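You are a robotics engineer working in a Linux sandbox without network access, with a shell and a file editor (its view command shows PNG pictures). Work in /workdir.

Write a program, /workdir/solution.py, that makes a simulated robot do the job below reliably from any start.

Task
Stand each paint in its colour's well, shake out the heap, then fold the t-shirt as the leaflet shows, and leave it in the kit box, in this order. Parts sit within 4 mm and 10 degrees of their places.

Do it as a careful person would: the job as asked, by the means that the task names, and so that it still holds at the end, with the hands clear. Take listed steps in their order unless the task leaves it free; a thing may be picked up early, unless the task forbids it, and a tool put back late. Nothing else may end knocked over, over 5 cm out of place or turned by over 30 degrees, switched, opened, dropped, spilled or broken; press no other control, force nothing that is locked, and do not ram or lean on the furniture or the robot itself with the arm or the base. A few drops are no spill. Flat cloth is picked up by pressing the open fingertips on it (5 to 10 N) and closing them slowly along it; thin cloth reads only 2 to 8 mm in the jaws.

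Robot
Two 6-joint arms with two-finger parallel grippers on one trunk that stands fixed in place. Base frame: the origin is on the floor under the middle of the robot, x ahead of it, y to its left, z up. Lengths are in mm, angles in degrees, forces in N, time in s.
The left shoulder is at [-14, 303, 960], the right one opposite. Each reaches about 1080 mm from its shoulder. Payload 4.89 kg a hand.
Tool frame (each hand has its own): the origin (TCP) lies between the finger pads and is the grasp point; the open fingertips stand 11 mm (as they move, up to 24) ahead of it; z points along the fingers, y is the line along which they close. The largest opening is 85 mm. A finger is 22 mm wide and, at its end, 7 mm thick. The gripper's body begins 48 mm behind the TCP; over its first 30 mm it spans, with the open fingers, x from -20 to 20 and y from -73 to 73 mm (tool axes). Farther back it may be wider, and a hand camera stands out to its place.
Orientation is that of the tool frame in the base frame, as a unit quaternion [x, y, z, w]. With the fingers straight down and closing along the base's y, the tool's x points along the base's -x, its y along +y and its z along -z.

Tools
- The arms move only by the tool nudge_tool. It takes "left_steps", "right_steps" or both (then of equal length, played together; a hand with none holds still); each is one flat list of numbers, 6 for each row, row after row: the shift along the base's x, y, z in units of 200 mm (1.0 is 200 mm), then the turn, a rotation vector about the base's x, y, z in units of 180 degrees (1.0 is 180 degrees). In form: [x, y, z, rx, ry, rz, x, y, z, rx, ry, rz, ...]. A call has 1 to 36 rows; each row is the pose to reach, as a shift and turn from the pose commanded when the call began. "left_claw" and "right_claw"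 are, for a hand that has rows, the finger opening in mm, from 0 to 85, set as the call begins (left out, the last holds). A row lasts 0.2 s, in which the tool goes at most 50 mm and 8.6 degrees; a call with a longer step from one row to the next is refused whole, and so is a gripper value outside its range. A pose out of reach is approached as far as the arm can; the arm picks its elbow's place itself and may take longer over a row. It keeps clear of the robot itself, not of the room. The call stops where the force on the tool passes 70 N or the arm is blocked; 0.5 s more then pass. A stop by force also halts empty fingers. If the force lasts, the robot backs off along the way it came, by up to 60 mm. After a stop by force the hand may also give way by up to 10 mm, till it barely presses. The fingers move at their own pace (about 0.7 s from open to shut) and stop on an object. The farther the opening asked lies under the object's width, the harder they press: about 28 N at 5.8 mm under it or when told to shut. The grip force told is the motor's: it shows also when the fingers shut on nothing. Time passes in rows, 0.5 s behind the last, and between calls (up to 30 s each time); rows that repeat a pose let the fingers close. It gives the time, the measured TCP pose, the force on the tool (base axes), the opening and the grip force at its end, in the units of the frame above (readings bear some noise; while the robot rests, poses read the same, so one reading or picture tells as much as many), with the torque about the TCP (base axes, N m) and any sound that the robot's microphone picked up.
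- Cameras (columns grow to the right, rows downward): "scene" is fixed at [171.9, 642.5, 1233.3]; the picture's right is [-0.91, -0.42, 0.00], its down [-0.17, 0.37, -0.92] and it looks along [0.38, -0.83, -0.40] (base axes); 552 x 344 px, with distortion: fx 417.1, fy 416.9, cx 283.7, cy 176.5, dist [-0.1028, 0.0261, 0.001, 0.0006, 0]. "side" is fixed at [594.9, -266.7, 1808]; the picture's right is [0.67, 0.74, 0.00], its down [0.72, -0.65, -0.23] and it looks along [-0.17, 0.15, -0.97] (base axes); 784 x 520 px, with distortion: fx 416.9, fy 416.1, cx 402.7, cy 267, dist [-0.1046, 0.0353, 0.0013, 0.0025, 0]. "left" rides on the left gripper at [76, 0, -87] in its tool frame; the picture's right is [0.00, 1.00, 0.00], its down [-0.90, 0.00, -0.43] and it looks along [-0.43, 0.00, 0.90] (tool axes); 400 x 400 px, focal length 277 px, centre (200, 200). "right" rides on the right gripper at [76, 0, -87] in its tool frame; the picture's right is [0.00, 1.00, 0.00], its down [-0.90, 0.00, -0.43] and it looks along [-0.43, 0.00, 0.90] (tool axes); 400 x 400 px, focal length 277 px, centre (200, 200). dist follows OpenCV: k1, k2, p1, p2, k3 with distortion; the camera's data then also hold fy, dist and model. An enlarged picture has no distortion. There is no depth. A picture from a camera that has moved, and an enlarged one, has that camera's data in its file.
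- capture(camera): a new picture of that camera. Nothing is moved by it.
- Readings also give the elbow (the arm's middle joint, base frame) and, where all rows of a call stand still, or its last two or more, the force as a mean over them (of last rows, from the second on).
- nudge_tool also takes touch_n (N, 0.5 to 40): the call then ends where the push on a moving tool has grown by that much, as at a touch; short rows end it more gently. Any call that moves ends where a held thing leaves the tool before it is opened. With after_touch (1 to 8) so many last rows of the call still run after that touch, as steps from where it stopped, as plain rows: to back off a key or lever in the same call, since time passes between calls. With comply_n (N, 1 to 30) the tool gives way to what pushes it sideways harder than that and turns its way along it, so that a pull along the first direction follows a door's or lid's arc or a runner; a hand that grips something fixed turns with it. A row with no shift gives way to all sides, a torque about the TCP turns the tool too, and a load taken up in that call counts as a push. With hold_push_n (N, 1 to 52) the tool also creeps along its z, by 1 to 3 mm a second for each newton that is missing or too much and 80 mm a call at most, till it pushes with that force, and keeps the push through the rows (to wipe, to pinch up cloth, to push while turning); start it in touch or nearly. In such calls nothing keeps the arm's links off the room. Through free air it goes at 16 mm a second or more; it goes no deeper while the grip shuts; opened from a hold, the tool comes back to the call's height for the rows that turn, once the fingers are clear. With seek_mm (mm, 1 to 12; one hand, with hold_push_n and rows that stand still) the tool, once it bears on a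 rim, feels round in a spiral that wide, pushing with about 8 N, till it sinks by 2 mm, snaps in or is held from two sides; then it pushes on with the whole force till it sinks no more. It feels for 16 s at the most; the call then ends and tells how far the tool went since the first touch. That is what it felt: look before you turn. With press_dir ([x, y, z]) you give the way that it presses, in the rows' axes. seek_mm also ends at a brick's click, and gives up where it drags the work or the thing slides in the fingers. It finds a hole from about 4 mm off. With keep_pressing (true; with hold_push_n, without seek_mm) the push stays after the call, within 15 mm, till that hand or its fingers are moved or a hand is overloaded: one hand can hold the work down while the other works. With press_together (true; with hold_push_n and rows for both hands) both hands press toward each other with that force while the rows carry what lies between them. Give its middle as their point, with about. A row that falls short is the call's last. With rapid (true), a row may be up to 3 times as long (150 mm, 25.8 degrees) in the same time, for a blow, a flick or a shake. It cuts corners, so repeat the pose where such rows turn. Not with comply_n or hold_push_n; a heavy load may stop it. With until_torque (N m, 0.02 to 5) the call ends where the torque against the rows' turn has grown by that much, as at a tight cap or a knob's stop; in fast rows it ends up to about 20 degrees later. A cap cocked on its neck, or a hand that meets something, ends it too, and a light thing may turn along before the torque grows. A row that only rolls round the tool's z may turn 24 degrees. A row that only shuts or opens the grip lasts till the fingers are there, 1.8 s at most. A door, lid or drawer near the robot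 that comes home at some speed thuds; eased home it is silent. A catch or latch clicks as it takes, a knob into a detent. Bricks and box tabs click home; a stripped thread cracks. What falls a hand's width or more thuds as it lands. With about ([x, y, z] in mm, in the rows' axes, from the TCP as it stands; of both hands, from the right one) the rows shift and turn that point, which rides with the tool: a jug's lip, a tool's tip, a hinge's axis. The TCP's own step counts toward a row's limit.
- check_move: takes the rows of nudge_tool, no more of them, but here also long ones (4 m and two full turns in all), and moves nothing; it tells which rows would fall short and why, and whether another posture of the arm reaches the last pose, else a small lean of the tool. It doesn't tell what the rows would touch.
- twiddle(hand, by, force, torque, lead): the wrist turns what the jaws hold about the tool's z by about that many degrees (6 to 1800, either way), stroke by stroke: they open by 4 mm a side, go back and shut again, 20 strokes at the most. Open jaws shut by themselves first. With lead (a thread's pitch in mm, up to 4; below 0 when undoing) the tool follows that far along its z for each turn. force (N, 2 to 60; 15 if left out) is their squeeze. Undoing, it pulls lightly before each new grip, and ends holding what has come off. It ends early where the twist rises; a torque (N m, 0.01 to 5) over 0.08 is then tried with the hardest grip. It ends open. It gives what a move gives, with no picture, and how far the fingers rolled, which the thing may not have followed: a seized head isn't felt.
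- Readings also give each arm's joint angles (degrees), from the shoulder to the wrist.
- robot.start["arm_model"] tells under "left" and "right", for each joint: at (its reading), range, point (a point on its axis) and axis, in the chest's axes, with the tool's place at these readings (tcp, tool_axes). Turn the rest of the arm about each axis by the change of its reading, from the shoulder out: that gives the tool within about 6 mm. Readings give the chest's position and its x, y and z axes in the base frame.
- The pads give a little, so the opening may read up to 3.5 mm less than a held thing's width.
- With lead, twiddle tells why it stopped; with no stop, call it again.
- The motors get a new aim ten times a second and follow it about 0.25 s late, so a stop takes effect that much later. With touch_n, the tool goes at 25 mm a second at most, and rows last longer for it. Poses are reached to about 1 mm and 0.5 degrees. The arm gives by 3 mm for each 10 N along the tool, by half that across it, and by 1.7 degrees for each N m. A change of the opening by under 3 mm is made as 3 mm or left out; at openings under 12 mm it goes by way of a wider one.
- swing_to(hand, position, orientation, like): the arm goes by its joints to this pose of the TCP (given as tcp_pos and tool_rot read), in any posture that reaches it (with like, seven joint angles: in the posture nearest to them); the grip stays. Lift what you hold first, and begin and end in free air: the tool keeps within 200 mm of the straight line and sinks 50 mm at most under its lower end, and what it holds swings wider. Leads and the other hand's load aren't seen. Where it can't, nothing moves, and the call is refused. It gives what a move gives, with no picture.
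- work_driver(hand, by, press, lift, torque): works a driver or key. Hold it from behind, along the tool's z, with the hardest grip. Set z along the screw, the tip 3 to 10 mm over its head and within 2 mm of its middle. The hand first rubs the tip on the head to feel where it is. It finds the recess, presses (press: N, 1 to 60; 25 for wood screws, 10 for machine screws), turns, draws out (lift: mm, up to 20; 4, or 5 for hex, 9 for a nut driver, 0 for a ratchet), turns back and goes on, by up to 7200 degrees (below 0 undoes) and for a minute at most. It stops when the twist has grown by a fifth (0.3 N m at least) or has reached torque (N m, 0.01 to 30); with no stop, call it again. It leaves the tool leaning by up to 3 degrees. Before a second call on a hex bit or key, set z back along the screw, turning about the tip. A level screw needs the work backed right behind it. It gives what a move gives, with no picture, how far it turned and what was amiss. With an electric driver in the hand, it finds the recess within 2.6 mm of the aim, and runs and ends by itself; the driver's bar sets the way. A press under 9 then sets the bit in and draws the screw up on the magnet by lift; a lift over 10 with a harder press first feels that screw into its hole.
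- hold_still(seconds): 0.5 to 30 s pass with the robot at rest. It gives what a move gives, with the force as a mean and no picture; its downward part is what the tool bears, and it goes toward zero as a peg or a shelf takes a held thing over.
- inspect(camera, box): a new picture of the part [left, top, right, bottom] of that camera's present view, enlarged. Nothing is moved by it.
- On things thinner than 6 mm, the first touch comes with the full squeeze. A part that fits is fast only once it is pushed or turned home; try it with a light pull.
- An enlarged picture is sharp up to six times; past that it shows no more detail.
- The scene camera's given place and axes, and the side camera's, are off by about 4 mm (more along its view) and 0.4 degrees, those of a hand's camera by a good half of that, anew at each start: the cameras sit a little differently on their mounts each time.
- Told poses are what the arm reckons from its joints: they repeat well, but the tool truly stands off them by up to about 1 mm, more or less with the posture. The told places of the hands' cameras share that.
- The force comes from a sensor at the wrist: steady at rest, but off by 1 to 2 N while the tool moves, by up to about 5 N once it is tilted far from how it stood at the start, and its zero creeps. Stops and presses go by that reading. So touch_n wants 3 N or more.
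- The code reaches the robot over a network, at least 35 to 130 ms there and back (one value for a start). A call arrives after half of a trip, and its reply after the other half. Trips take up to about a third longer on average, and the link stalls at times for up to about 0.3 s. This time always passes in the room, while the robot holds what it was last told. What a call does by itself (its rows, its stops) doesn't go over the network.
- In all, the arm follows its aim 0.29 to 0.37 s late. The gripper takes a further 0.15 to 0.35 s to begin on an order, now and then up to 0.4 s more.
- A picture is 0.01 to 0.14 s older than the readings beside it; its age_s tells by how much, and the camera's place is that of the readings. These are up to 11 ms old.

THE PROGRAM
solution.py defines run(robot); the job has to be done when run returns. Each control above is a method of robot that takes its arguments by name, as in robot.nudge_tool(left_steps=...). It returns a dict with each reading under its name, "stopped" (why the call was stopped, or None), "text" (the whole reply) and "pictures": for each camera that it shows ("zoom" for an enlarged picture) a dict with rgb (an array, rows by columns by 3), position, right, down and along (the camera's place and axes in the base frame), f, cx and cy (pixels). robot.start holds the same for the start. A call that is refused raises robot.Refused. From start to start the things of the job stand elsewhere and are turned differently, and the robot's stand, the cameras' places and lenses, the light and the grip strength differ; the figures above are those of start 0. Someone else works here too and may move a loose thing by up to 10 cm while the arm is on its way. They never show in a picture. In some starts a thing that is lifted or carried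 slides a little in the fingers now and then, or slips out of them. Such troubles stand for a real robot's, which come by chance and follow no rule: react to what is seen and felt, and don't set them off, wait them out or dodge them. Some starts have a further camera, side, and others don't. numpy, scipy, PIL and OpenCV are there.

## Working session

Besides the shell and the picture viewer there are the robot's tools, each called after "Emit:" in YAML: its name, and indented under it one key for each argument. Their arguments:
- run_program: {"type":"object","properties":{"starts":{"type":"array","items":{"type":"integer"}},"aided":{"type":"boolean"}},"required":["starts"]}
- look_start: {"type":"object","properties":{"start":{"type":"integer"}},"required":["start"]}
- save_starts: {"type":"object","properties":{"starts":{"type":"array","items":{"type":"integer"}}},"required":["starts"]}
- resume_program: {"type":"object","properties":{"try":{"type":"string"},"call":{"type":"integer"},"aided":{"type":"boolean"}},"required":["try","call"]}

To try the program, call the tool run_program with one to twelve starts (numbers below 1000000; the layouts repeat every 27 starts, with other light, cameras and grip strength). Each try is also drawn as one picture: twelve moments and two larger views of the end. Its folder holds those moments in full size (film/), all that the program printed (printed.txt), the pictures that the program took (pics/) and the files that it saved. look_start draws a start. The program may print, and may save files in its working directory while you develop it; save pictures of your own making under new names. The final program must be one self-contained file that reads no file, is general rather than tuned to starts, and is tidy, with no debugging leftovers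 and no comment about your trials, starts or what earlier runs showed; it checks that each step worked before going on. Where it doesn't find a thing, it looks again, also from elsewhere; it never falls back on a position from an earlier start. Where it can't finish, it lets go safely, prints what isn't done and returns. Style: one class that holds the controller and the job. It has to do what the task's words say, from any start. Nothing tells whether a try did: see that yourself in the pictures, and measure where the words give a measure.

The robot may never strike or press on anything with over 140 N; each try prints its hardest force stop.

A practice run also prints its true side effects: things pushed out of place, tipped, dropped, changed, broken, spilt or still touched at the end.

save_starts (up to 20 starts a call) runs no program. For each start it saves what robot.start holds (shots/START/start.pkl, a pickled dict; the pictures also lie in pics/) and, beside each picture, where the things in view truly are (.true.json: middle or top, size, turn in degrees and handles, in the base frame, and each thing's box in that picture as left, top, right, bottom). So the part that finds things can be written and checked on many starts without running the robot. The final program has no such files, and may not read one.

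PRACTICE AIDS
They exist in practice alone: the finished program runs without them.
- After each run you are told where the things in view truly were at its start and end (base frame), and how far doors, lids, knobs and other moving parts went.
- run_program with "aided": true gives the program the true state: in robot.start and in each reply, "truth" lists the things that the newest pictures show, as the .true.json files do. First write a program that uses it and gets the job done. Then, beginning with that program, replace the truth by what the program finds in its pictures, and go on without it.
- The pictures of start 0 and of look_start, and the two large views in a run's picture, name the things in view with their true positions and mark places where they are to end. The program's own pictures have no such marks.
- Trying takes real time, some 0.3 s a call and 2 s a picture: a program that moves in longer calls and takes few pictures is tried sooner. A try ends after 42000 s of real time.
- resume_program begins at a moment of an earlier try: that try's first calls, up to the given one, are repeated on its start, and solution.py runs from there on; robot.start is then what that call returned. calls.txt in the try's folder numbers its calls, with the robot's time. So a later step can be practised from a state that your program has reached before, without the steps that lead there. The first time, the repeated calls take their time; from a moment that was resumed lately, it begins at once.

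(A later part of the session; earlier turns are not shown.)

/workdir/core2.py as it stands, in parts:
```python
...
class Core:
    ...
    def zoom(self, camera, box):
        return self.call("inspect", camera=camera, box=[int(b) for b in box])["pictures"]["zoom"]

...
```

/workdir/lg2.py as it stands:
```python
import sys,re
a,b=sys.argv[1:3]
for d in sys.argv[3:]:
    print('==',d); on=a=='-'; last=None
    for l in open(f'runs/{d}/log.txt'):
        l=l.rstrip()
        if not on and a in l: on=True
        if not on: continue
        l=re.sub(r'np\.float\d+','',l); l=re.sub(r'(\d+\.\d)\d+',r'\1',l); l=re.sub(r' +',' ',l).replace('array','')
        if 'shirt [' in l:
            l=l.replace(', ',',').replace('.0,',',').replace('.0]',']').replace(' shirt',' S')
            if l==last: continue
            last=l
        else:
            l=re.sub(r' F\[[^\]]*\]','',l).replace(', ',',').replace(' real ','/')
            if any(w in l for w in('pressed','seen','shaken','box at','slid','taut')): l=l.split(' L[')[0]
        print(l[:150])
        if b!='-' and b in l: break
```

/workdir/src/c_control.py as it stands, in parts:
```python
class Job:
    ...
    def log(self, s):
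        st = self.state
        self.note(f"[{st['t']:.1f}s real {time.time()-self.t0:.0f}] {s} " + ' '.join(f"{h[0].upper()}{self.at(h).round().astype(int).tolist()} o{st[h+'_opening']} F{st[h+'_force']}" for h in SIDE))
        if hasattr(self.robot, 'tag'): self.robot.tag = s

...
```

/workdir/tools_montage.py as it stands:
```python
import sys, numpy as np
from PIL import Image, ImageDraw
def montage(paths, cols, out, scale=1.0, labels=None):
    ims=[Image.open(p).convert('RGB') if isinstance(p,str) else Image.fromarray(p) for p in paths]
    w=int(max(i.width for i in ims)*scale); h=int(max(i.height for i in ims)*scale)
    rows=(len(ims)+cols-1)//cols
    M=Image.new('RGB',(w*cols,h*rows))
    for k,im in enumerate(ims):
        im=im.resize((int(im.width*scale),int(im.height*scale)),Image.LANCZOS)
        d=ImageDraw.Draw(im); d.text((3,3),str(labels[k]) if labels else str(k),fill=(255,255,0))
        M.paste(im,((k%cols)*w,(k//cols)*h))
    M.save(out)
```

```bash
cd /workdir && for s in 82 85 86 88 90 91 92 93 96 101 103; do echo "== $s"; grep -E "variant|HEMLAY|  top |  hem |MISS|expect|in box|packet|stopped|PARKED|taut" runs/013_start$s/log.txt | sed -e 's/ L\[.*//' -e 's/  hem \(\[[^]]*\]\|None\) \[\([^]]*\)\] print \([0-9]*\) area \([0-9]*\)/h(\2 p\3 a\4)/' -e 's/  expect /x:/' -e 's/\[\([0-9.]*\)s real \([0-9]*\)\]/@\2/' | cut -c1-110 | tr '\n' '|' | tr -s ' '; echo; done
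```

```text
== 82
variant 1 {'hems': 'R TP F', 'turn': 50, 'redo': 1}| stopped: stopped in row 1 (left hand): the force on the tool changed by as much as was asked; the commanded |@384 PARKED [460.8 410.8 -89.7]|h( p0 a32072)|h(11.7 p0 a48652)| stopped: stopped in row 22 (right hand): the force on the tool changed by as much as was asked; the commande|@1287 taut 504|h(12.3 p7488 a94384)| stopped: stopped in row 18 (right hand): the force on the tool changed by as much as was asked; the commande|@2121 taut 473|@2147 MISS the t-shirt slipped or caught|h( p0 a25716)|h(14.7 p0 a62820)| stopped: stopped in row 19 (right hand): the force on the tool changed by as much as was asked; the commande|@3500 taut 490|h(15.2 p0 a88188)| stopped: stopped in row 15 (right hand): the force on the tool changed by as much as was asked; the commande|@4311 taut 445|h(0.7 p0 a100420)| top 133 sleeves [241. 214.]| HEMLAY R|h(2.0 p7732 a136548)| top 11 sleeves [180. 190.]| stopped: stopped in row 13 (left hand): the held thing left the tool; the commanded pose is now the measured|@5353 MISS the t-shirt slipped or caught|h( p0 a29128)|h(12.0 p0 a47684)| stopped: stopped in row 23 (right hand): the force on the tool changed by as much as was asked; the commande|@6349 taut 478|h(8.4 p0 a83320)| stopped: stopped in row 16 (right hand): the force on the tool changed by as much as was asked; the commande|@6835 taut 429|h(1.4 p0 a97992)| top 130 sleeves [230. 208.]| HEMLAY TP|h(1.9 p7652 a136156)| top 12 sleeves [188. 200.]|h(12.5 p0 a48700)| stopped: stopped in row 30 (left hand): the force on the tool changed by as much as was asked; the commanded|@8231 taut 502|
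== 85
variant 4 {'hems': 'D TM F', 'inset': 18, 'across': -20}| stopped: stopped in row 1 (left hand): the force on the tool changed by as much as was asked; the commanded | stopped: stopped in row 9 (left hand): the held thing left the tool; the commanded pose is now the measured |@213 MISS the orange paint slipped out of the fingers| stopped: stopped in row 1 (left hand): the force on the tool changed by as much as was asked; the commanded | stopped: stopped in row 1 (left hand): the force on the tool changed by as much as was asked; the commanded |@422 PARKED [483.2 505.8 -89.6]|h( p0 a31996)|h(14.2 p0 a46392)| stopped: stopped in row 17 (right hand): the force on the tool changed by as much as was asked; the commande|@1307 taut 500|h(10.3 p7212 a104508)| stopped: stopped in row 19 (left hand): the force on the tool changed by as much as was asked; the commanded|@2117 taut 505|h(1.8 p0 a104628)| top 117 sleeves [235. 253.]| HEMLAY D|h(2.4 p0 a138344)| top 4 sleeves [193. 205.]| HEMLAY TM|h(1.8 p0 a137592)| top 0 sleeves [190. 184.]| HEMLAY F|h(2.1 p0 a139700)| top 1 sleeves [203. 223.]|x:width 187.22 OK| packet [217. 10. 5.] 222 [226. 185.]|x:length 222.29 OK|x:place 8651 OK| in box 184 216 fill 0.87 print 6640 [-100. -151.] [84. 65.]|x:width 184.0 OK|x:length 216.0 OK|x:outline 0.87 OK|x:print 6640 OK|x:place -13.0 OK|
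== 86
variant 5 {'hems': 'DF E R', 'more': 8, 'carry': 80, 'lower': 70, 'redo': 1}| stopped: stopped in row 6 (left hand): the held thing left the tool; the commanded pose is now the measured |@75 MISS the purple paint slipped out of the fingers| stopped: stopped in row 1 (left hand): the force on the tool changed by as much as was asked; the commanded |@432 PARKED [471. 450.1 -89.8]|h( p52 a32084)|h( p0 a45072)| stopped: stopped in row 15 (left hand): the force on the tool changed by as much as was asked; the commanded|@1309 taut 492|h(11.2 p6744 a96408)| stopped: stopped in row 20 (right hand): the force on the tool changed by as much as was asked; the commande|@1990 taut 484|h(1.6 p0 a102148)| top 123 sleeves [235. 252.]| HEMLAY DF|h(1.5 p0 a143000)| top 3 sleeves [236. 200.]| HEMLAY E|h(1.4 p0 a137060)| top 8 sleeves [189. 204.]| HEMLAY R|h(1.5 p0 a135856)| top 17 sleeves [188. 198.]|x:width 174.89 OK| packet [257. -31. 3.] 218 [223. 178.]|x:length 218.01 OK|x:place 8553 OK| in box 178 214 fill 0.90 print 7120 [-100. -141.] [78. 73.]|x:width 178.0 OK|x:length 214.0 OK|x:outline 0.9 OK|x:print 7120 OK|x:place -23.0 OK|@5506 MISS forced|@6214 PARKED [470.5 447.1 -90.1]|h( p0 a33140)|h( p1052 a31252)|h(7.9 p0 a50032)| stopped: stopped in row 25 (right hand): the force on the tool changed by as much as was asked; the commande|@7567 taut 424|
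== 88
variant 7 {'hems': 'B F R', 'open': 20}| stopped: stopped in row 1 (right hand): the force on the tool changed by as much as was asked; the commanded| stopped: stopped in row 1 (right hand): the force on the tool changed by as much as was asked; the commanded| stopped: stopped in row 2 (right hand): it sank and bears again, or is held from two sides; the commanded po| stopped: stopped in row 1 (right hand): the force on the tool changed by as much as was asked; the commanded| stopped: stopped in row 1 (right hand): the force on the tool changed by as much as was asked; the commanded| stopped: stopped in row 2 (right hand): it sank and bears again, or is held from two sides; the commanded po| stopped: stopped in row 1 (right hand): the force on the tool changed by as much as was asked; the commanded|@569 PARKED [398.7 483.5 -89.5]|h( p0 a32132)|h( p0 a45220)| stopped: stopped in row 18 (left hand): the force on the tool changed by as much as was asked; the commanded|@1520 taut 501| stopped: stopped in row 5 (right hand): the arm was blocked (arm near the robot's body); the commanded pose |h(12.2 p7896 a93416)| stopped: stopped in row 15 (left hand): the force on the tool changed by as much as was asked; the commanded|@2376 taut 449|h(1.9 p0 a101564)| top 120 sleeves [231. 242.]| HEMLAY B|h(1.5 p0 a137524)| top 7 sleeves [191. 220.]| HEMLAY F|h(2.1 p0 a136332)| top 16 sleeves [184. 234.]| HEMLAY R|h(3.4 p0 a121844)| top 44 sleeves [183. 184.]| HEMLAY F|h(2.5 p0 a140048)| top 9 sleeves [183. 235.]|x:width 177.64 OK| packet [229. -1. -11.] 211 [183. 217.]|x:length 211.26 OK|x:place 8360 OK| in box 194 212 fill 0.81 print 7140 [-100. -147.] [94. 65.]|x:width 194.0 OK|x:length 212.0 OK|x:outline 0.81 OK|x:print 7140 OK|x:place -17.0 OK|
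== 90
variant 9 {'hems': 'E DF F', 'across': -40, 'u': 70}| stopped: stopped in row 1 (left hand): the force on the tool changed by as much as was asked; the commanded | stopped: stopped in row 1 (left hand): the force on the tool changed by as much as was asked; the commanded | stopped: stopped in row 1 (left hand): the force on the tool changed by as much as was asked; the commanded | stopped: stopped in row 1 (left hand): the force on the tool changed by as much as was asked; the commanded |@412 PARKED [421.3 469.2 -90. ]|h( p0 a32716)|h( p360 a41388)| stopped: stopped in row 20 (right hand): the force on the tool changed by as much as was asked; the commande|@1245 taut 499|h(12.7 p7316 a97596)| stopped: stopped in row 16 (right hand): the force on the tool changed by as much as was asked; the commande|@2026 taut 478|h(1.8 p0 a104984)| top 117 sleeves [237. 253.]| HEMLAY E|h(1.6 p0 a139464)| top 3 sleeves [186. 217.]| HEMLAY DF|h(1.7 p0 a139956)| top 5 sleeves [196. 198.]| HEMLAY F|h(1.1 p0 a140148)| top 6 sleeves [206. 196.]|x:width 184.47 OK| packet [210. -26. 4.] 223 [225. 186.]|x:length 223.28 OK|x:place 6828 OK| in box 212 221 fill 0.58 print 0 [-122. -129.] [98. 85.]|x:width 211.74 BAD|@5700 MISS the folded t-shirt's width is amiss|@6230 PARKED [421.1 460.1 -90.3]|h( p456 a33144)|h(11.1 p0 a44292)| stopped: stopped in row 23 (left hand): the force on the tool changed by as much as was asked; the commanded|@7075 taut 413|h(5.0 p0 a79112)| stopped: stopped in row 16 (left hand): the force on the tool changed by as much as was asked; the commanded|@7631 taut 484|
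== 91
variant 10 {'hems': 'TP Q F', 'turn': 50, 'carry': 80, 'lower': 70}| stopped: stopped in row 1 (left hand): the force on the tool changed by as much as was asked; the commanded | stopped: stopped in row 1 (left hand): the force on the tool changed by as much as was asked; the commanded | stopped: stopped in row 1 (left hand): the force on the tool changed by as much as was asked; the commanded | stopped: stopped in row 1 (left hand): the force on the tool changed by as much as was asked; the commanded |@405 PARKED [398.8 455.9 -89.7]|h( p0 a31456)|h(10.7 p0 a49752)| stopped: stopped in row 22 (left hand): the force on the tool changed by as much as was asked; the commanded|@1506 taut 479|h(1.1 p0 a104180)| top 126 sleeves [243. 226.]| HEMLAY TP|h(1.9 p0 a143944)| top 1 sleeves [195. 228.]| HEMLAY Q|h(1.5 p0 a143136)| top 6 sleeves [198. 226.]| HEMLAY F|h(1.5 p0 a143408)| top 6 sleeves [194. 229.]|x:width 181.24 OK| packet [220. 0. -13.] 217 [187. 221.]|x:length 217.15 OK|x:place 9232 OK| in box 196 212 fill 0.89 print 6928 [-104. -137.] [92. 75.]|x:width 196.0 BAD|@5254 MISS the folded t-shirt's width is amiss|@5885 PARKED [398.6 454.3 -90.1]|h( p0 a37012)|h(6.8 p0 a53332)| stopped: stopped in row 17 (left hand): the force on the tool changed by as much as was asked; the commanded|@6624 taut 402|h(12.7 p0 a82864)|@6826 MISS an arm did not get where it was sent|h(12.5 p0 a83040)|@6894 MISS an arm did not get where it was sent|h(12.8 p0 a83344)|@6960 MISS an arm did not get where it was sent|h(12.6 p0 a83044)|@7051 MISS an arm did not get where it was sent|h(12.6 p0 a83124)|@7138 MISS an arm did not get where it was sent|h(12.6 p0 a83008)| stopped: stopped in row 20 (left hand): the force on the tool changed by as much as was asked; the commanded|@7469 taut 508|h(8.3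 p0 a92472)| stopped: stopped in row 18 (right hand): the force on the tool changed by as much as was asked; the commande|@8010 taut 487|
== 92
variant 11 {'hems': 'TM R DF', 'over': 3, 'redo': 1}| stopped: stopped in row 1 (right hand): the force on the tool changed by as much as was asked; the commanded| stopped: stopped in row 10 (right hand): the held thing left the tool; the commanded pose is now the measure|@274 MISS the orange paint slipped out of the fingers| stopped: stopped in row 1 (right hand): the force on the tool changed by as much as was asked; the commanded|@523 PARKED [420.1 514.8 -90. ]|h( p0 a33112)|h(8.1 p0 a56828)|@1508 taut 515|h(13.1 p7524 a98068)| stopped: stopped in row 18 (right hand): the force on the tool changed by as much as was asked; the commande|@2210 taut 491|h(1.3 p0 a103848)| top 120 sleeves [242. 245.]| HEMLAY TM|h(1.1 p0 a139372)| top 6 sleeves [198. 206.]| HEMLAY R|h(2.5 p0 a123856)| top 46 sleeves [183. 178.]| HEMLAY DF|h(2.7 p0 a129752)| top 30 sleeves [174. 222.]| HEMLAY F|h(1.9 p0 a138640)| top 16 sleeves [207. 229.]|x:width 169.03 OK| packet [222. 41. 2.] 207 [216. 174.]|x:length 206.6 OK|x:place 7733 OK| in box 182 195 fill 0.87 print 6116 [ -96. -141.] [84. 63.]|x:width 182.42 OK|x:length 195.34 BAD|@6321 MISS the folded t-shirt's length is amiss|@6809 PARKED [418.6 505.9 -90.2]|h( p0 a29236)|h(7.4 p0 a58748)| stopped: stopped in row 21 (right hand): the force on the tool changed by as much as was asked; the commande|@7801 taut 401|
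== 93
variant 12 {'hems': 'Q D F', 'inset': 10, 'open': 20}| stopped: stopped in row 1 (left hand): the force on the tool changed by as much as was asked; the commanded | stopped: stopped in row 1 (left hand): the force on the tool changed by as much as was asked; the commanded | stopped: stopped in row 1 (left hand): the force on the tool changed by as much as was asked; the commanded |@423 PARKED [420.1 428.2 -89.6]|h( p0 a33088)|h(11.2 p0 a52888)|@1446 taut 515|h(10.4 p7108 a99112)| stopped: stopped in row 16 (left hand): the force on the tool changed by as much as was asked; the commanded|@2277 taut 493|h(2.1 p0 a99872)| top 127 sleeves [243. 249.]| HEMLAY Q|h(1.4 p0 a141732)| top 2 sleeves [209. 232.]| HEMLAY D|h(1.3 p0 a142220)| top 3 sleeves [199. 223.]| HEMLAY F|h(1.2 p0 a142060)| top 2 sleeves [205. 224.]|x:width 176.96 OK| packet [205. -55. 2.] 222 [226. 179.]|x:length 221.99 OK|x:place 8586 OK| in box 192 210 fill 0.85 print 6660 [ -94. -143.] [98. 67.]|x:width 191.84 OK|x:length 209.95 OK|x:outline 0.85 OK|x:print 6660 OK|x:place -21.0 OK|
== 96
variant 15 {'hems': 'B DF R', 'turn': 50, 'more': 8, 'u': 70}| stopped: stopped in row 1 (left hand): the force on the tool changed by as much as was asked; the commanded | stopped: stopped in row 1 (left hand): the force on the tool changed by as much as was asked; the commanded | stopped: stopped in row 1 (left hand): the force on the tool changed by as much as was asked; the commanded |@399 PARKED [470.2 411.7 -89.3]|h( p0 a32932)|h(9.0 p0 a62412)|@1244 taut 515|h(9.9 p7028 a96860)| stopped: stopped in row 15 (right hand): the force on the tool changed by as much as was asked; the commande|@1877 taut 488|h(1.4 p0 a101788)| top 125 sleeves [235. 255.]| HEMLAY B|h(1.3 p0 a139004)| top 0 sleeves [189. 194.]| HEMLAY DF|h(1.5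 p0 a143196)| top 0 sleeves [191. 223.]| HEMLAY R|h(2.0 p0 a140144)| top 8 sleeves [186. 211.]|x:width 187.46 OK| packet [264. -54. 1.] 213 [180. 218.]|x:length 212.75 OK|x:place 8768 OK| in box 191 217 fill 0.84 print 7360 [ -90. -137.] [104. 79.]|x:width 191.23 OK|x:length 217.33 OK|x:outline 0.84 OK|x:print 7360 OK|x:place -19.0 OK|
== 101
variant 20 {'hems': 'E F B', 'over': -3, 'more': 8, 'redo': 1}| stopped: stopped in row 1 (right hand): the force on the tool changed by as much as was asked; the commanded| stopped: stopped in row 1 (right hand): the force on the tool changed by as much as was asked; the commanded| stopped: stopped in row 1 (right hand): the force on the tool changed by as much as was asked; the commanded|@376 PARKED [466.1 462.2 -89.8]|h( p0 a33776)|h( p0 a48228)| stopped: stopped in row 18 (left hand): the force on the tool changed by as much as was asked; the commanded|@1297 taut 508|h(11.6 p7408 a90528)| stopped: stopped in row 1 (right hand): the force on the tool passed its limit at 70 N (the readings are fro| stopped: stopped in row 15 (right hand): the force on the tool changed by as much as was asked; the commande|@2004 taut 490|h(1.3 p0 a101140)| top 119 sleeves [239. 250.]| HEMLAY E|h(1.3 p0 a138332)| top 4 sleeves [183. 195.]| HEMLAY F|h(1.7 p0 a139172)| top 3 sleeves [193. 193.]| HEMLAY B|h(1.4 p0 a141340)| top 2 sleeves [198. 198.]|x:width 178.69 OK| packet [263. 5. 3.] 207 [218. 166.]|x:length 207.17 OK|x:place 8498 OK| in box 166 231 fill 0.88 print 7720 [ -80. -131.] [92. 99.]|x:width 166.3 OK|x:length 231.13 OK|x:outline 0.88 OK|x:print 7720 OK|x:place -15.0 OK|@5598 MISS forced|@6123 PARKED [465.3 461.5 -89.8]|h( p0 a33508)|h( p0 a48068)| stopped: stopped in row 16 (left hand): the force on the tool changed by as much as was asked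; the commanded|@6857 taut 460|h(9.4 p0 a98292)| stopped: stopped in row 18 (left hand): the force on the tool changed by as much as was asked; the commanded|@7402 taut 489|h(1.0 p0 a108452)| top 112 sleeves [248. 237.]| HEMLAY F|
== 103
variant 22 {'hems': 'R D E', 'arch': 0.42, 'carry': 80, 'lower': 70}| stopped: stopped in row 1 (left hand): the force on the tool changed by as much as was asked; the commanded | stopped: stopped in row 1 (left hand): the force on the tool changed by as much as was asked; the commanded | stopped: stopped in row 1 (left hand): the force on the tool changed by as much as was asked; the commanded |@385 PARKED [519.1 413.9 -89.2]|h( p0 a33764)|h(12.5 p0 a52932)| stopped: stopped in row 14 (left hand): the force on the tool changed by as much as was asked; the commanded|@1297 taut 471|h(1.8 p0 a95436)| top 140 sleeves [243. 244.]| HEMLAY R|h(12.5 p0 a109456)| stopped: stopped in row 21 (left hand): the force on the tool changed by as much as was asked; the commanded|@2670 taut 492|h(10.9 p0 a78112)| stopped: stopped in row 13 (right hand): the force on the tool changed by as much as was asked; the commande|@3411 taut 404|h(6.9 p0 a106328)| stopped: stopped in row 17 (right hand): the force on the tool changed by as much as was asked; the commande|@4238 taut 503|h(10.5 p0 a78416)| stopped: stopped in row 13 (left hand): the force on the tool changed by as much as was asked; the commanded|@5081 taut 393|h(4.1 p0 a89972)| stopped: stopped in row 17 (left hand): the force on the tool changed by as much as was asked; the commanded|@5949 taut 489|h(11.7 p0 a55880)| stopped: stopped in row 23 (left hand): the force on the tool changed by as much as was asked; the commanded|@6702 taut 400|@6721 MISS the t-shirt slipped or caught|h( p36 a38904)|h(16.2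 p0 a53464)|@7566 taut 514|
```

```bash
cd /workdir && cut -c1-200 runs/013_start81/log.txt | head -40; cat mz.py
```

```text
variant 0 {'hems': 'F B R'}
[2.8s real 10] survey [ 422.1 -196.9   64.5] spot [210. -30.   0.] hub [420.   0.] park [420. 420. -90.] L[432, 320, 1363, 0, -8, 0] o85.2 F[0.2, 0.0, -0.5] R[432, -61, 1363, 0, -8, 0] o85.2 F[0.2, -0
[10.7s real 28] box [ 419.7 -194.3   64.4] loose {'red': [63.0, -14.0], 'orange': [-70.0, -86.0], 'green': [-2.0, -12.0], 'blue': [65.0, -89.0], 'purple': [-67.0, -7.0], 'black': [-0.0, -93.0]} L[421,
[19.6s real 45] bias [-1.25  0.1 ] L[340, -308, 891, -139, 0, 0] o43.9 F[0.4, 0.8, -0.3] R[580, -481, 1120, -7, 0, 0] o85.2 F[1.4, -0.8, -0.2]
[30.0s real 65] gripped purple [ 398.9 -254.4] [398.0, -255.0, 767.0] L[399, -254, 799, -115, 0, 0] o30.0 F[-0.1, 0.4, -0.5] R[580, -480, 1120, -7, 0, 0] o85.2 F[0.3, 0.1, -0.5]
[34.9s real 76] above [320.7 -78.2] [ 320.6  -78.4  819.4 -115.6    0.2   -0.3] L[321, -78, 819, -116, 0, 0] o30.0 F[-0.2, 0.4, -0.9] R[580, -480, 1120, -7, 0, 0] o85.2 F[0.5, -0.4, 0.4]
[36.5s real 79] down [ 320.6  -78.4  799.5 -116.     0.    -0.3] L[321, -78, 800, -116, 0, 0] o30.0 F[-0.5, 0.7, 1.3] R[580, -480, 1120, -7, 0, 0] o85.2 F[0.7, -0.4, 0.3]
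[41.4s real 89] box [ 419.6 -194.5   64.4] loose {'red': [63.0, -14.0], 'orange': [-70.0, -86.0], 'green': [-2.0, -11.0], 'blue': [64.0, -87.0], 'black': [-0.0, -92.0]} L[418, -256, 1049, -116, 5, 11]
[52.4s real 112] gripped green [ 430.1 -198.7] [429.0, -199.0, 767.0] L[430, -198, 798, -115, 0, 0] o30.0 F[0.0, 0.3, 0.1] R[250, -860, 1120, -66, 0, 0] o85.2 F[0.9, -0.3, -0.6]
[56.4s real 122] above [ 284.9 -152. ] [ 284.8 -152.   819.1 -115.5   -0.2   -0.3] L[285, -152, 819, -115, 0, 0] o30.0 F[-0.3, 0.2, -0.5] R[250, -860, 1120, -66, 0, 0] o85.2 F[0.8, 0.0, 0.3]
[57.9s real 128] down [ 284.9 -152.   798.6 -115.9    0.1    0.1] L[285, -152, 799, -116, 0, 0] o30.0 F[0.0, 0.3, 0.3] R[250, -860, 1120, -66, 0, 0] o85.2 F[1.2, -0.1, -0.2]
[62.8s real 138] box [ 419.5 -194.9   64.4] loose {'red': [63.0, -13.0], 'orange': [-69.0, -87.0], 'blue': [65.0, -89.0], 'black': [0.0, -92.0]} L[418, -256, 1048, -116, 5, 11] o84.8 F[-1.5, -0.5, -1.
  SHORT left [76. 14. 70.  0.  2.  4.]
  SHORT left [-117.  -60.   37.    0.    2.    4.]
  SHORT right [-308. -478.    0.  -71.    0.    0.]
[66.8s real 146] MISS the red paint or its well is not where it was L[309, -272, 928, -116, 2, 4] o43.9 F[-0.7, -0.3, -0.8] R[252, -858, 1120, -66, 0, 0] o85.2 F[-0.4, -0.1, -0.3]
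[69.5s real 154] box [ 419.9 -193.8   64.4] loose {'red': [62.0, -13.0], 'orange': [-70.0, -87.0], 'blue': [64.0, -88.0], 'black': [-1.0, -92.0]} L[417, -256, 1050, -116, 6, 11] o85.2 F[-1.1, 0.4, -0.
  SHORT left [74. 14. 68.  0.  2.  4.]
  SHORT left [-119.  -60.   35.   -0.    2.    3.]
  SHORT right [-310. -481.    1.  -71.   -0.    0.]
[73.8s real 164] MISS the red paint or its well is not where it was L[306, -272, 926, -116, 2, 3] o44.5 F[-0.7, 0.0, -0.1] R[250, -861, 1121, -67, 0, 0] o85.2 F[0.7, -0.1, -0.2]
[76.4s real 171] box [ 419.9 -194.3   64.4] loose {'red': [63.0, -14.0], 'orange': [-70.0, -86.0], 'blue': [64.0, -88.0], 'black': [0.0, -93.0]} L[418, -255, 1049, -115, 5, 11] o85.2 F[-0.9, -0.6, -0.
  SHORT left [74. 14. 68.  0.  2.  4.]
  SHORT left [-120.  -59.   35.    0.    1.    3.]
  SHORT right [-309. -479.    0.  -71.    0.   -0.]
[80.8s real 182] MISS the red paint or its well is not where it was L[307, -271, 926, -116, 1, 3] o44.5 F[-0.2, 0.4, -0.1] R[251, -859, 1120, -66, 0, 0] o85.2 F[1.0, -0.2, 0.3]
[84.3s real 191] box [ 419.5 -194.4   64.3] loose {'red': [63.0, -14.0], 'orange': [-70.0, -86.0], 'blue': [64.0, -87.0], 'black': [-0.0, -93.0]} L[418, -256, 1049, -115, 6, 11] o85.2 F[-0.9, -0.2, -1
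  SHORT left [75. 14. 69. -0.  2.  4.]
  SHORT left [-119.  -60.   35.   -0.    2.    4.]
  SHORT right [-310. -480.    0.  -71.   -0.   -0.]
[88.7s real 201] MISS the red paint or its well is not where it was L[307, -272, 926, -116, 2, 4] o44.5 F[-0.1, 0.1, -0.3] R[250, -860, 1120, -66, 0, 0] o85.2 F[0.9, -0.1, 0.7]
[92.2s real 209] box [ 419.4 -194.6   64.3] loose {'red': [63.0, -14.0], 'orange': [-70.0, -86.0], 'blue': [65.0, -89.0], 'black': [-0.0, -92.0]} L[417, -256, 1049, -116, 5, 11] o84.8 F[-1.0, 0.5, -1.
  SHORT left [75. 14. 69. -0.  2.  4.]
  SHORT left [-119.  -60.   36.   -0.    1.    3.]
  SHORT right [-309. -478.    0.  -71.    0.   -0.]
[97.3s real 220] MISS the red paint or its well is not where it was L[307, -272, 927, -116, 1, 3] o44.5 F[-0.9, -0.6, -0.3] R[251, -858, 1120, -66, 0, 0] o85.2 F[0.6, -0.1, 0.0]
[99.8s real 226] box [ 419.4 -194.8   64.4] loose {'red': [63.0, -13.0], 'orange': [-69.0, -87.0], 'blue': [65.0, -89.0], 'black': [-0.0, -92.0]} L[418, -256, 1050, -116, 5, 11] o85.2 F[-0.8, -0.2, -0
  SHORT left [74. 14. 69. -0.  2.  4.]
  SHORT left [-119.  -60.   35.    0.    2.    4.]
  SHORT right [-310. -481.   -0.  -71.    0.   -0.]
import glob,sys
from tools_montage import montage
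import numpy as np
b=sys.argv[1]; starts=sys.argv[2].split(','); n=int(sys.argv[3]); sc=float(sys.argv[4]); first=int(sys.argv[5]) if len(sys.argv)>5 else 0
ps=[];ls=[]
for s in starts:
    z=sorted(glob.glob(f'runs/{b}_start{s}/pics/*zoom.png'))[first:][:n]
    for k in range(n):
        if k<len(z): ps.append(z[k]); ls.append(s+' '+z[k].split('/')[-1][:3])
        else: ps.append(np.zeros((10,10,3),np.uint8)); ls.append('')
montage(ps,n,'view/m.png',scale=sc,labels=ls)
```

```bash
cd /workdir && cat > mz3.py <<'EOF'
import glob,sys,re
from tools_montage import montage
import numpy as np
# last flat, fold1, fold2, packet, in box (first attempt)
b=sys.argv[1]; starts=sys.argv[2].split(','); sc=float(sys.argv[3]); n=int(sys.argv[4]) if len(sys.argv)>4 else 5
att=int(sys.argv[5]) if len(sys.argv)>5 else 0
ps=[];ls=[]
for s in starts:
    z=sorted(glob.glob(f'runs/{b}_start{s}/pics/*zoom.png'))
    k=0; ends=[]
    for l in open(f'runs/{b}_start{s}/log.txt'):
        if re.match(r'\[.*?\] seen ',l): k+=1
        if l.startswith('  TRUTH'): k+=1; ends.append(k)
    e=ends[att] if len(ends)>att else k
    for p in z[e-n:e]: ps.append(p); ls.append(s+' '+p.split('/')[-1][:3])
montage(ps,n,'view/m.png',scale=sc,labels=ls)
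EOF
python mz3.py 013 85,86,88,90,91 0.5; python -c "
from PIL import Image; print(Image.open('/workdir/view/m.png').size)"
```

```text
(1000, 1000)
```

View /workdir/view/m.png

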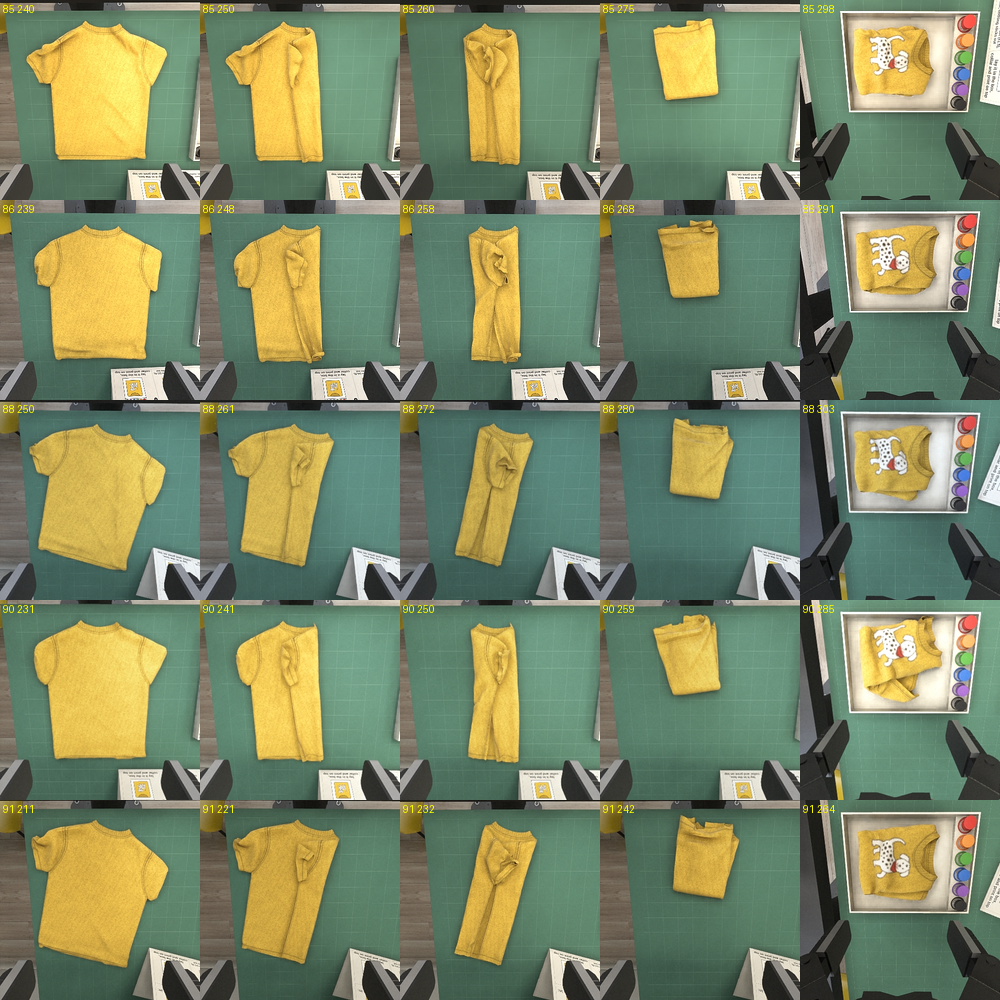

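```bash
cd /workdir && python mz3.py 013 92,93,96,101 0.55
```

```text
(no output)
```

View /workdir/view/m.png

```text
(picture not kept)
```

```bash
cd /workdir && for s in 85 86 88 90 91 92 93 96 101; do echo "== $s"; grep -E "  side|  edge|  strip|  TRUTH" runs/013_start$s/log.txt | sed -e "s/'name.*'centre/c/" | cut -c1-330 | head -6; done
```

```text
== 85
  side 1 [[119.0, 174.0], [407.0, 143.0]] [[119.0, -20.0], [407.0, 37.0]]
  edge [52, 59, 63, 66, 69, 71, 76, 79]
  side -1 [[107.0, -163.0], [404.0, -130.0]] [[107.0, 20.0], [404.0, -50.0]]
  edge [-73, -76, -77, -80, -84, -87, -90, -95]
  strip [226.  18.   5.] 446.21145833921497
  TRUTH {c': [426.0, 278.0, 762.0], 'corners': [[349.0, 191.0, 781.0], [517.0, 190.0, 771.0], [521.0, 356.0, 761.0], [346.0, 353.0, 774.0]], 'top_z': 796.0, 'own_corners': [[522.0, 323.0, 752.0], [516.0, 212.0, 750.0], [460.0, 270.0, 756.0], [460.0, 308.0, 772.0]], 'lies_open': 0.24, 'neck': [535.0, 308.0, 752.0]}
== 86
  side 1 [[136.0, 173.0], [411.0, 146.0]] [[120.0, -36.0], [411.0, 34.0]]
  edge [63, 64, 64, 66, 70, 73, 75, 77]
  side -1 [[127.0, -162.0], [414.0, -122.0]] [[120.0, 36.0], [414.0, -58.0]]
  edge [-63, -63, -61, -59, -59, -70, -76, -85]
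  strip [279. -31.   3.] 421.0171595756839
  TRUTH {c': [424.0, 240.0, 761.0], 'corners': [[339.0, 299.0, 784.0], [344.0, 163.0, 776.0], [526.0, 167.0, 758.0], [537.0, 327.0, 750.0]], 'top_z': 795.0, 'own_corners': [[520.0, 281.0, 748.0], [518.0, 182.0, 750.0], [422.0, 261.0, 763.0], [465.0, 282.0, 766.0]], 'lies_open': 0.25, 'neck': [536.0, 256.0, 747.0]}
== 88
  side 1 [[131.0, 169.0], [412.0, 143.0]] [[120.0, -28.0], [412.0, 37.0]]
  edge [64, 62, 61, 65, 68, 72, 77, 82]
  side -1 [[126.0, -183.0], [403.0, -124.0]] [[120.0, 28.0], [403.0, -56.0]]
  edge [-70, -72, -71, -71, -75, -77, -79, -83]
  strip [243.  -8. -11.] 424.0523521864085
  TRUTH {c': [345.0, 267.0, 762.0], 'corners': [[261.0, 340.0, 764.0], [269.0, 190.0, 784.0], [450.0, 191.0, 753.0], [443.0, 359.0, 750.0]], 'top_z': 794.0, 'own_corners': [[441.0, 300.0, 751.0], [420.0, 177.0, 747.0], [349.0, 302.0, 757.0], [378.0, 279.0, 761.0]], 'lies_open': 0.25, 'neck': [454.0, 289.0, 747.0]}
== 90
  side 1 [[119.0, 181.0], [413.0, 146.0]] [[119.0, -40.0], [413.0, 34.0]]
  edge [54, 58, 60, 61, 67, 70, 74, 78]
  side -1 [[112.0, -149.0], [406.0, -126.0]] [[112.0, 40.0], [406.0, -54.0]]
  edge [-46, -46, -48, -57, -60, -71, -84, -96]
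  strip [239. -25.   4.] 437.1734079906847
  TRUTH {c': [379.0, 261.0, 763.0], 'corners': [[297.0, 328.0, 755.0], [303.0, 171.0, 752.0], [507.0, 237.0, 763.0], [479.0, 358.0, 757.0]], 'top_z': 792.0, 'own_corners': [[473.0, 293.0, 751.0], [441.0, 153.0, 764.0], [406.0, 298.0, 767.0], [436.0, 251.0, 769.0]], 'lies_open': 0.25, 'neck': [485.0, 313.0, 755.0]}
== 91
  side 1 [[139.0, 178.0], [411.0, 148.0]] [[120.0, -28.0], [411.0, 32.0]]
  edge [74, 73, 73, 75, 78, 81, 82, 82]
  side -1 [[129.0, -190.0], [410.0, -128.0]] [[120.0, 28.0], [410.0, -52.0]]
  edge [-73, -75, -77, -77, -79, -81, -83, -86]
  strip [238.  -9. -13.] 429.0601153391251
  TRUTH {c': [356.0, 270.0, 760.0], 'corners': [[270.0, 342.0, 778.0], [276.0, 186.0, 778.0], [446.0, 171.0, 759.0], [463.0, 365.0, 760.0]], 'top_z': 791.0, 'own_corners': [[461.0, 311.0, 749.0], [454.0, 192.0, 758.0], [370.0, 321.0, 761.0], [406.0, 293.0, 755.0]], 'lies_open': 0.26, 'neck': [466.0, 285.0, 748.0]}
== 92
  side 1 [[129.0, 185.0], [409.0, 146.0]] [[120.0, -28.0], [409.0, 28.0]]
  edge [73, 73, 74, 73, 76, 77, 77, 78]
  side -1 [[113.0, -194.0], [405.0, -130.0]] [[113.0, 28.0], [405.0, -44.0]]
  edge [-83, -81, -80, -78, -78, -78, -79, -83]
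  strip [235.  39.   2.] 426.3776249554393
  TRUTH {c': [362.0, 305.0, 765.0], 'corners': [[278.0, 381.0, 759.0], [300.0, 228.0, 755.0], [466.0, 227.0, 750.0], [469.0, 382.0, 747.0]], 'top_z': 801.0, 'own_corners': [[432.0, 367.0, 751.0], [442.0, 246.0, 748.0], [374.0, 345.0, 771.0], [405.0, 314.0, 766.0]], 'lies_open': 0.23, 'neck': [466.0, 326.0, 747.0]}
== 93
  side 1 [[131.0, 180.0], [410.0, 146.0]] [[120.0, -28.0], [410.0, 34.0]]
  edge [68, 68, 67, 70, 73, 76, 79, 85]
  side -1 [[110.0, -179.0], [402.0, -133.0]] [[110.0, 28.0], [402.0, -47.0]]
  edge [-70, -74, -74, -75, -75, -79, -85, -89]
  strip [210. -50.   2.] 442.63040678338336
  TRUTH {c': [370.0, 204.0, 762.0], 'corners': [[289.0, 276.0, 766.0], [288.0, 114.0, 754.0], [471.0, 138.0, 755.0], [481.0, 291.0, 754.0]], 'top_z': 790.0, 'own_corners': [[474.0, 236.0, 753.0], [461.0, 131.0, 749.0], [371.0, 249.0, 763.0], [424.0, 210.0, 764.0]], 'lies_open': 0.24, 'neck': [475.0, 237.0, 757.0]}
== 96
  side 1 [[133.0, 170.0], [411.0, 149.0]] [[120.0, -36.0], [411.0, 31.0]]
  edge [60, 60, 57, 57, 58, 62, 68, 69]
  side -1 [[128.0, -166.0], [408.0, -118.0]] [[120.0, 36.0], [408.0, -62.0]]
  edge [-56, -60, -61, -62, -67, -70, -77, -87]
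  strip [272. -57.   1.] 431.3509668200116
  TRUTH {c': [420.0, 208.0, 762.0], 'corners': [[346.0, 289.0, 763.0], [337.0, 131.0, 755.0], [538.0, 142.0, 749.0], [550.0, 274.0, 750.0]], 'top_z': 793.0, 'own_corners': [[507.0, 223.0, 747.0], [490.0, 112.0, 765.0], [441.0, 216.0, 753.0], [478.0, 229.0, 766.0]], 'lies_open': 0.25, 'neck': [541.0, 222.0, 747.0]}
== 101
  side 1 [[138.0, 183.0], [413.0, 145.0]] [[120.0, -36.0], [413.0, 41.0]]
  edge [82, 78, 74, 71, 73, 77, 83, 90]
  side -1 [[133.0, -168.0], [405.0, -129.0]] [[120.0, 36.0], [405.0, -57.0]]
  edge [-61, -56, -52, -50, -51, -63, -77, -86]
  strip [273. -10.   3.] 424.20571852883216
  TRUTH {c': [428.0, 260.0, 763.0], 'corners': [[346.0, 184.0, 757.0], [549.0, 178.0, 754.0], [559.0, 329.0, 750.0], [339.0, 333.0, 762.0]], 'top_z': 800.0, 'own_corners': [[487.0, 284.0, 747.0], [485.0, 213.0, 748.0], [443.0, 300.0, 766.0], [461.0, 274.0, 764.0]], 'lies_open': 0.25, 'neck': [557.0, 248.0, 747.0]}
```

```bash
cd /workdir; python mz.py 013 85,86,90,91,96 5 0.5 0
```

```text
(no output)
```

View /workdir/view/m.png

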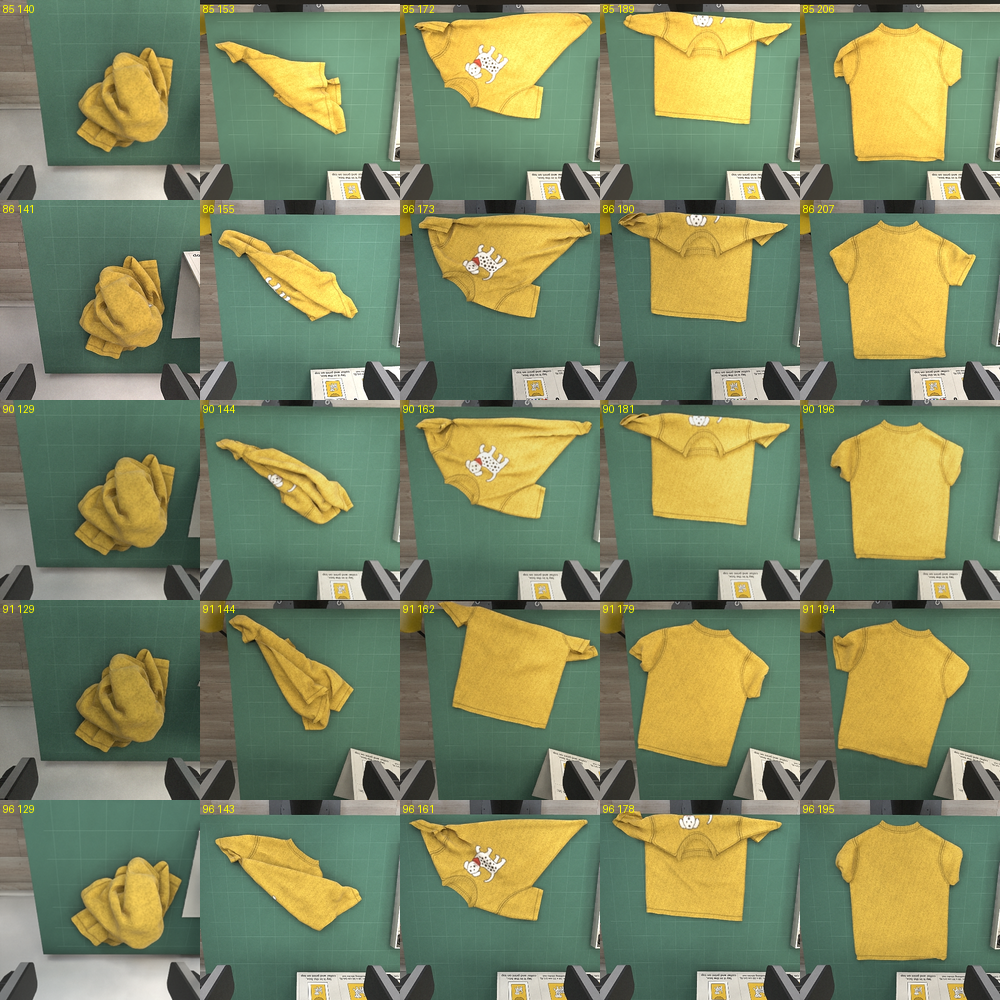

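```bash
cd /workdir && python - <<'EOF'
import glob
from tools_montage import montage
ps=[];ls=[]
for s,a,b in ((82,1,13),(103,2,11),(91,12,14),(91,18,21),(90,12,16)):
    z=sorted(glob.glob(f'runs/013_start{s}/pics/*zoom.png'))[a:b]
    ps+=z; ls+=[f"{s} {p.split('/')[-1][:3]}" for p in z]
montage(ps,6,'view/m.png',scale=0.5,labels=ls)
EOF
```

```text
(no output)
```

View /workdir/view/m.png

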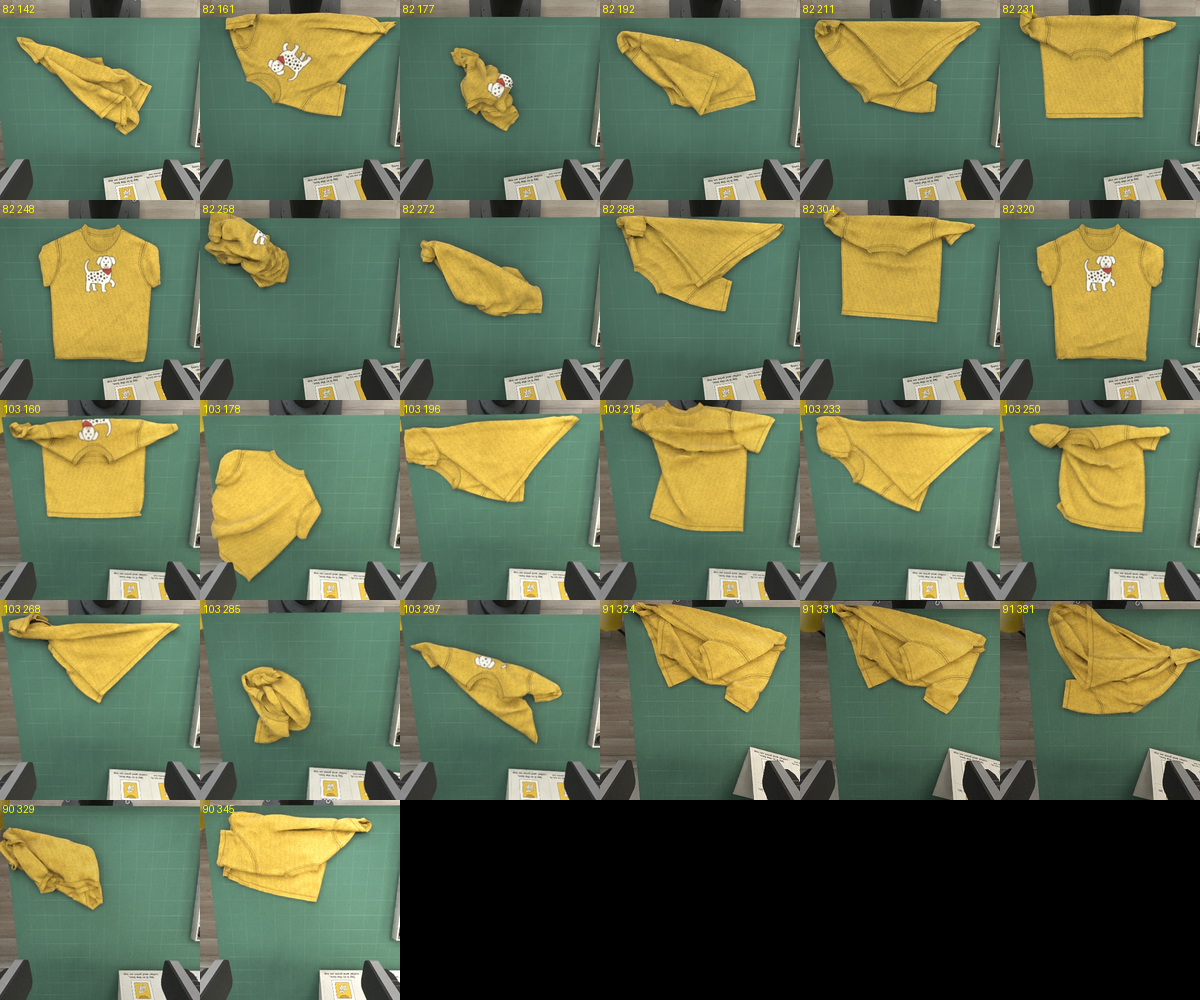

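```bash
cd /workdir && python lg2.py 6600 6900 013_start91 | cut -c1-220 | head -24; echo; python lg2.py 1500 2200 013_start103 | cut -c1-220 | head -24; echo; python lg2.py 1990 2200 013_start82 | cut -c1-200 | head; python lg2.py 5200 5400 013_start82 | cut -c1-200 | head -8;  python lg2.py 1650 1900 013_start101 | cut -c1-200 | head -12; python lg2.py 1520 1800 013_start88 | cut -c1-200 | head
```

```text
== 013_start91

== 013_start103

== 013_start82
== 013_start82
== 013_start101
== 013_start88
[261.6s/1520] taut 501
[264.7s/1605] shaken
 S [[546,230,1168],[464,5,1036],[406,-281,1190],[499,64,895]] [423,-164,991] 0.1 1207.0
 SHORT right [10. -4. 6. 0. 1. 2.]
[270.8s/1801] laid L[306,263,773,90,-2,16] o4.0 R[190,-209,777,90,-12,-20] o3.5
 stopped: stopped in row 5 (right hand): the arm was blocked (arm near the robot's body); the commanded pose is now the
[275.9s/1890] seen
 S [[306,272,752],[363,36,741],[173,-214,757],[530,60,741]] [389,-155,742] 0.6 768.0
 hem None [12.2] print 7896 area 93416
```

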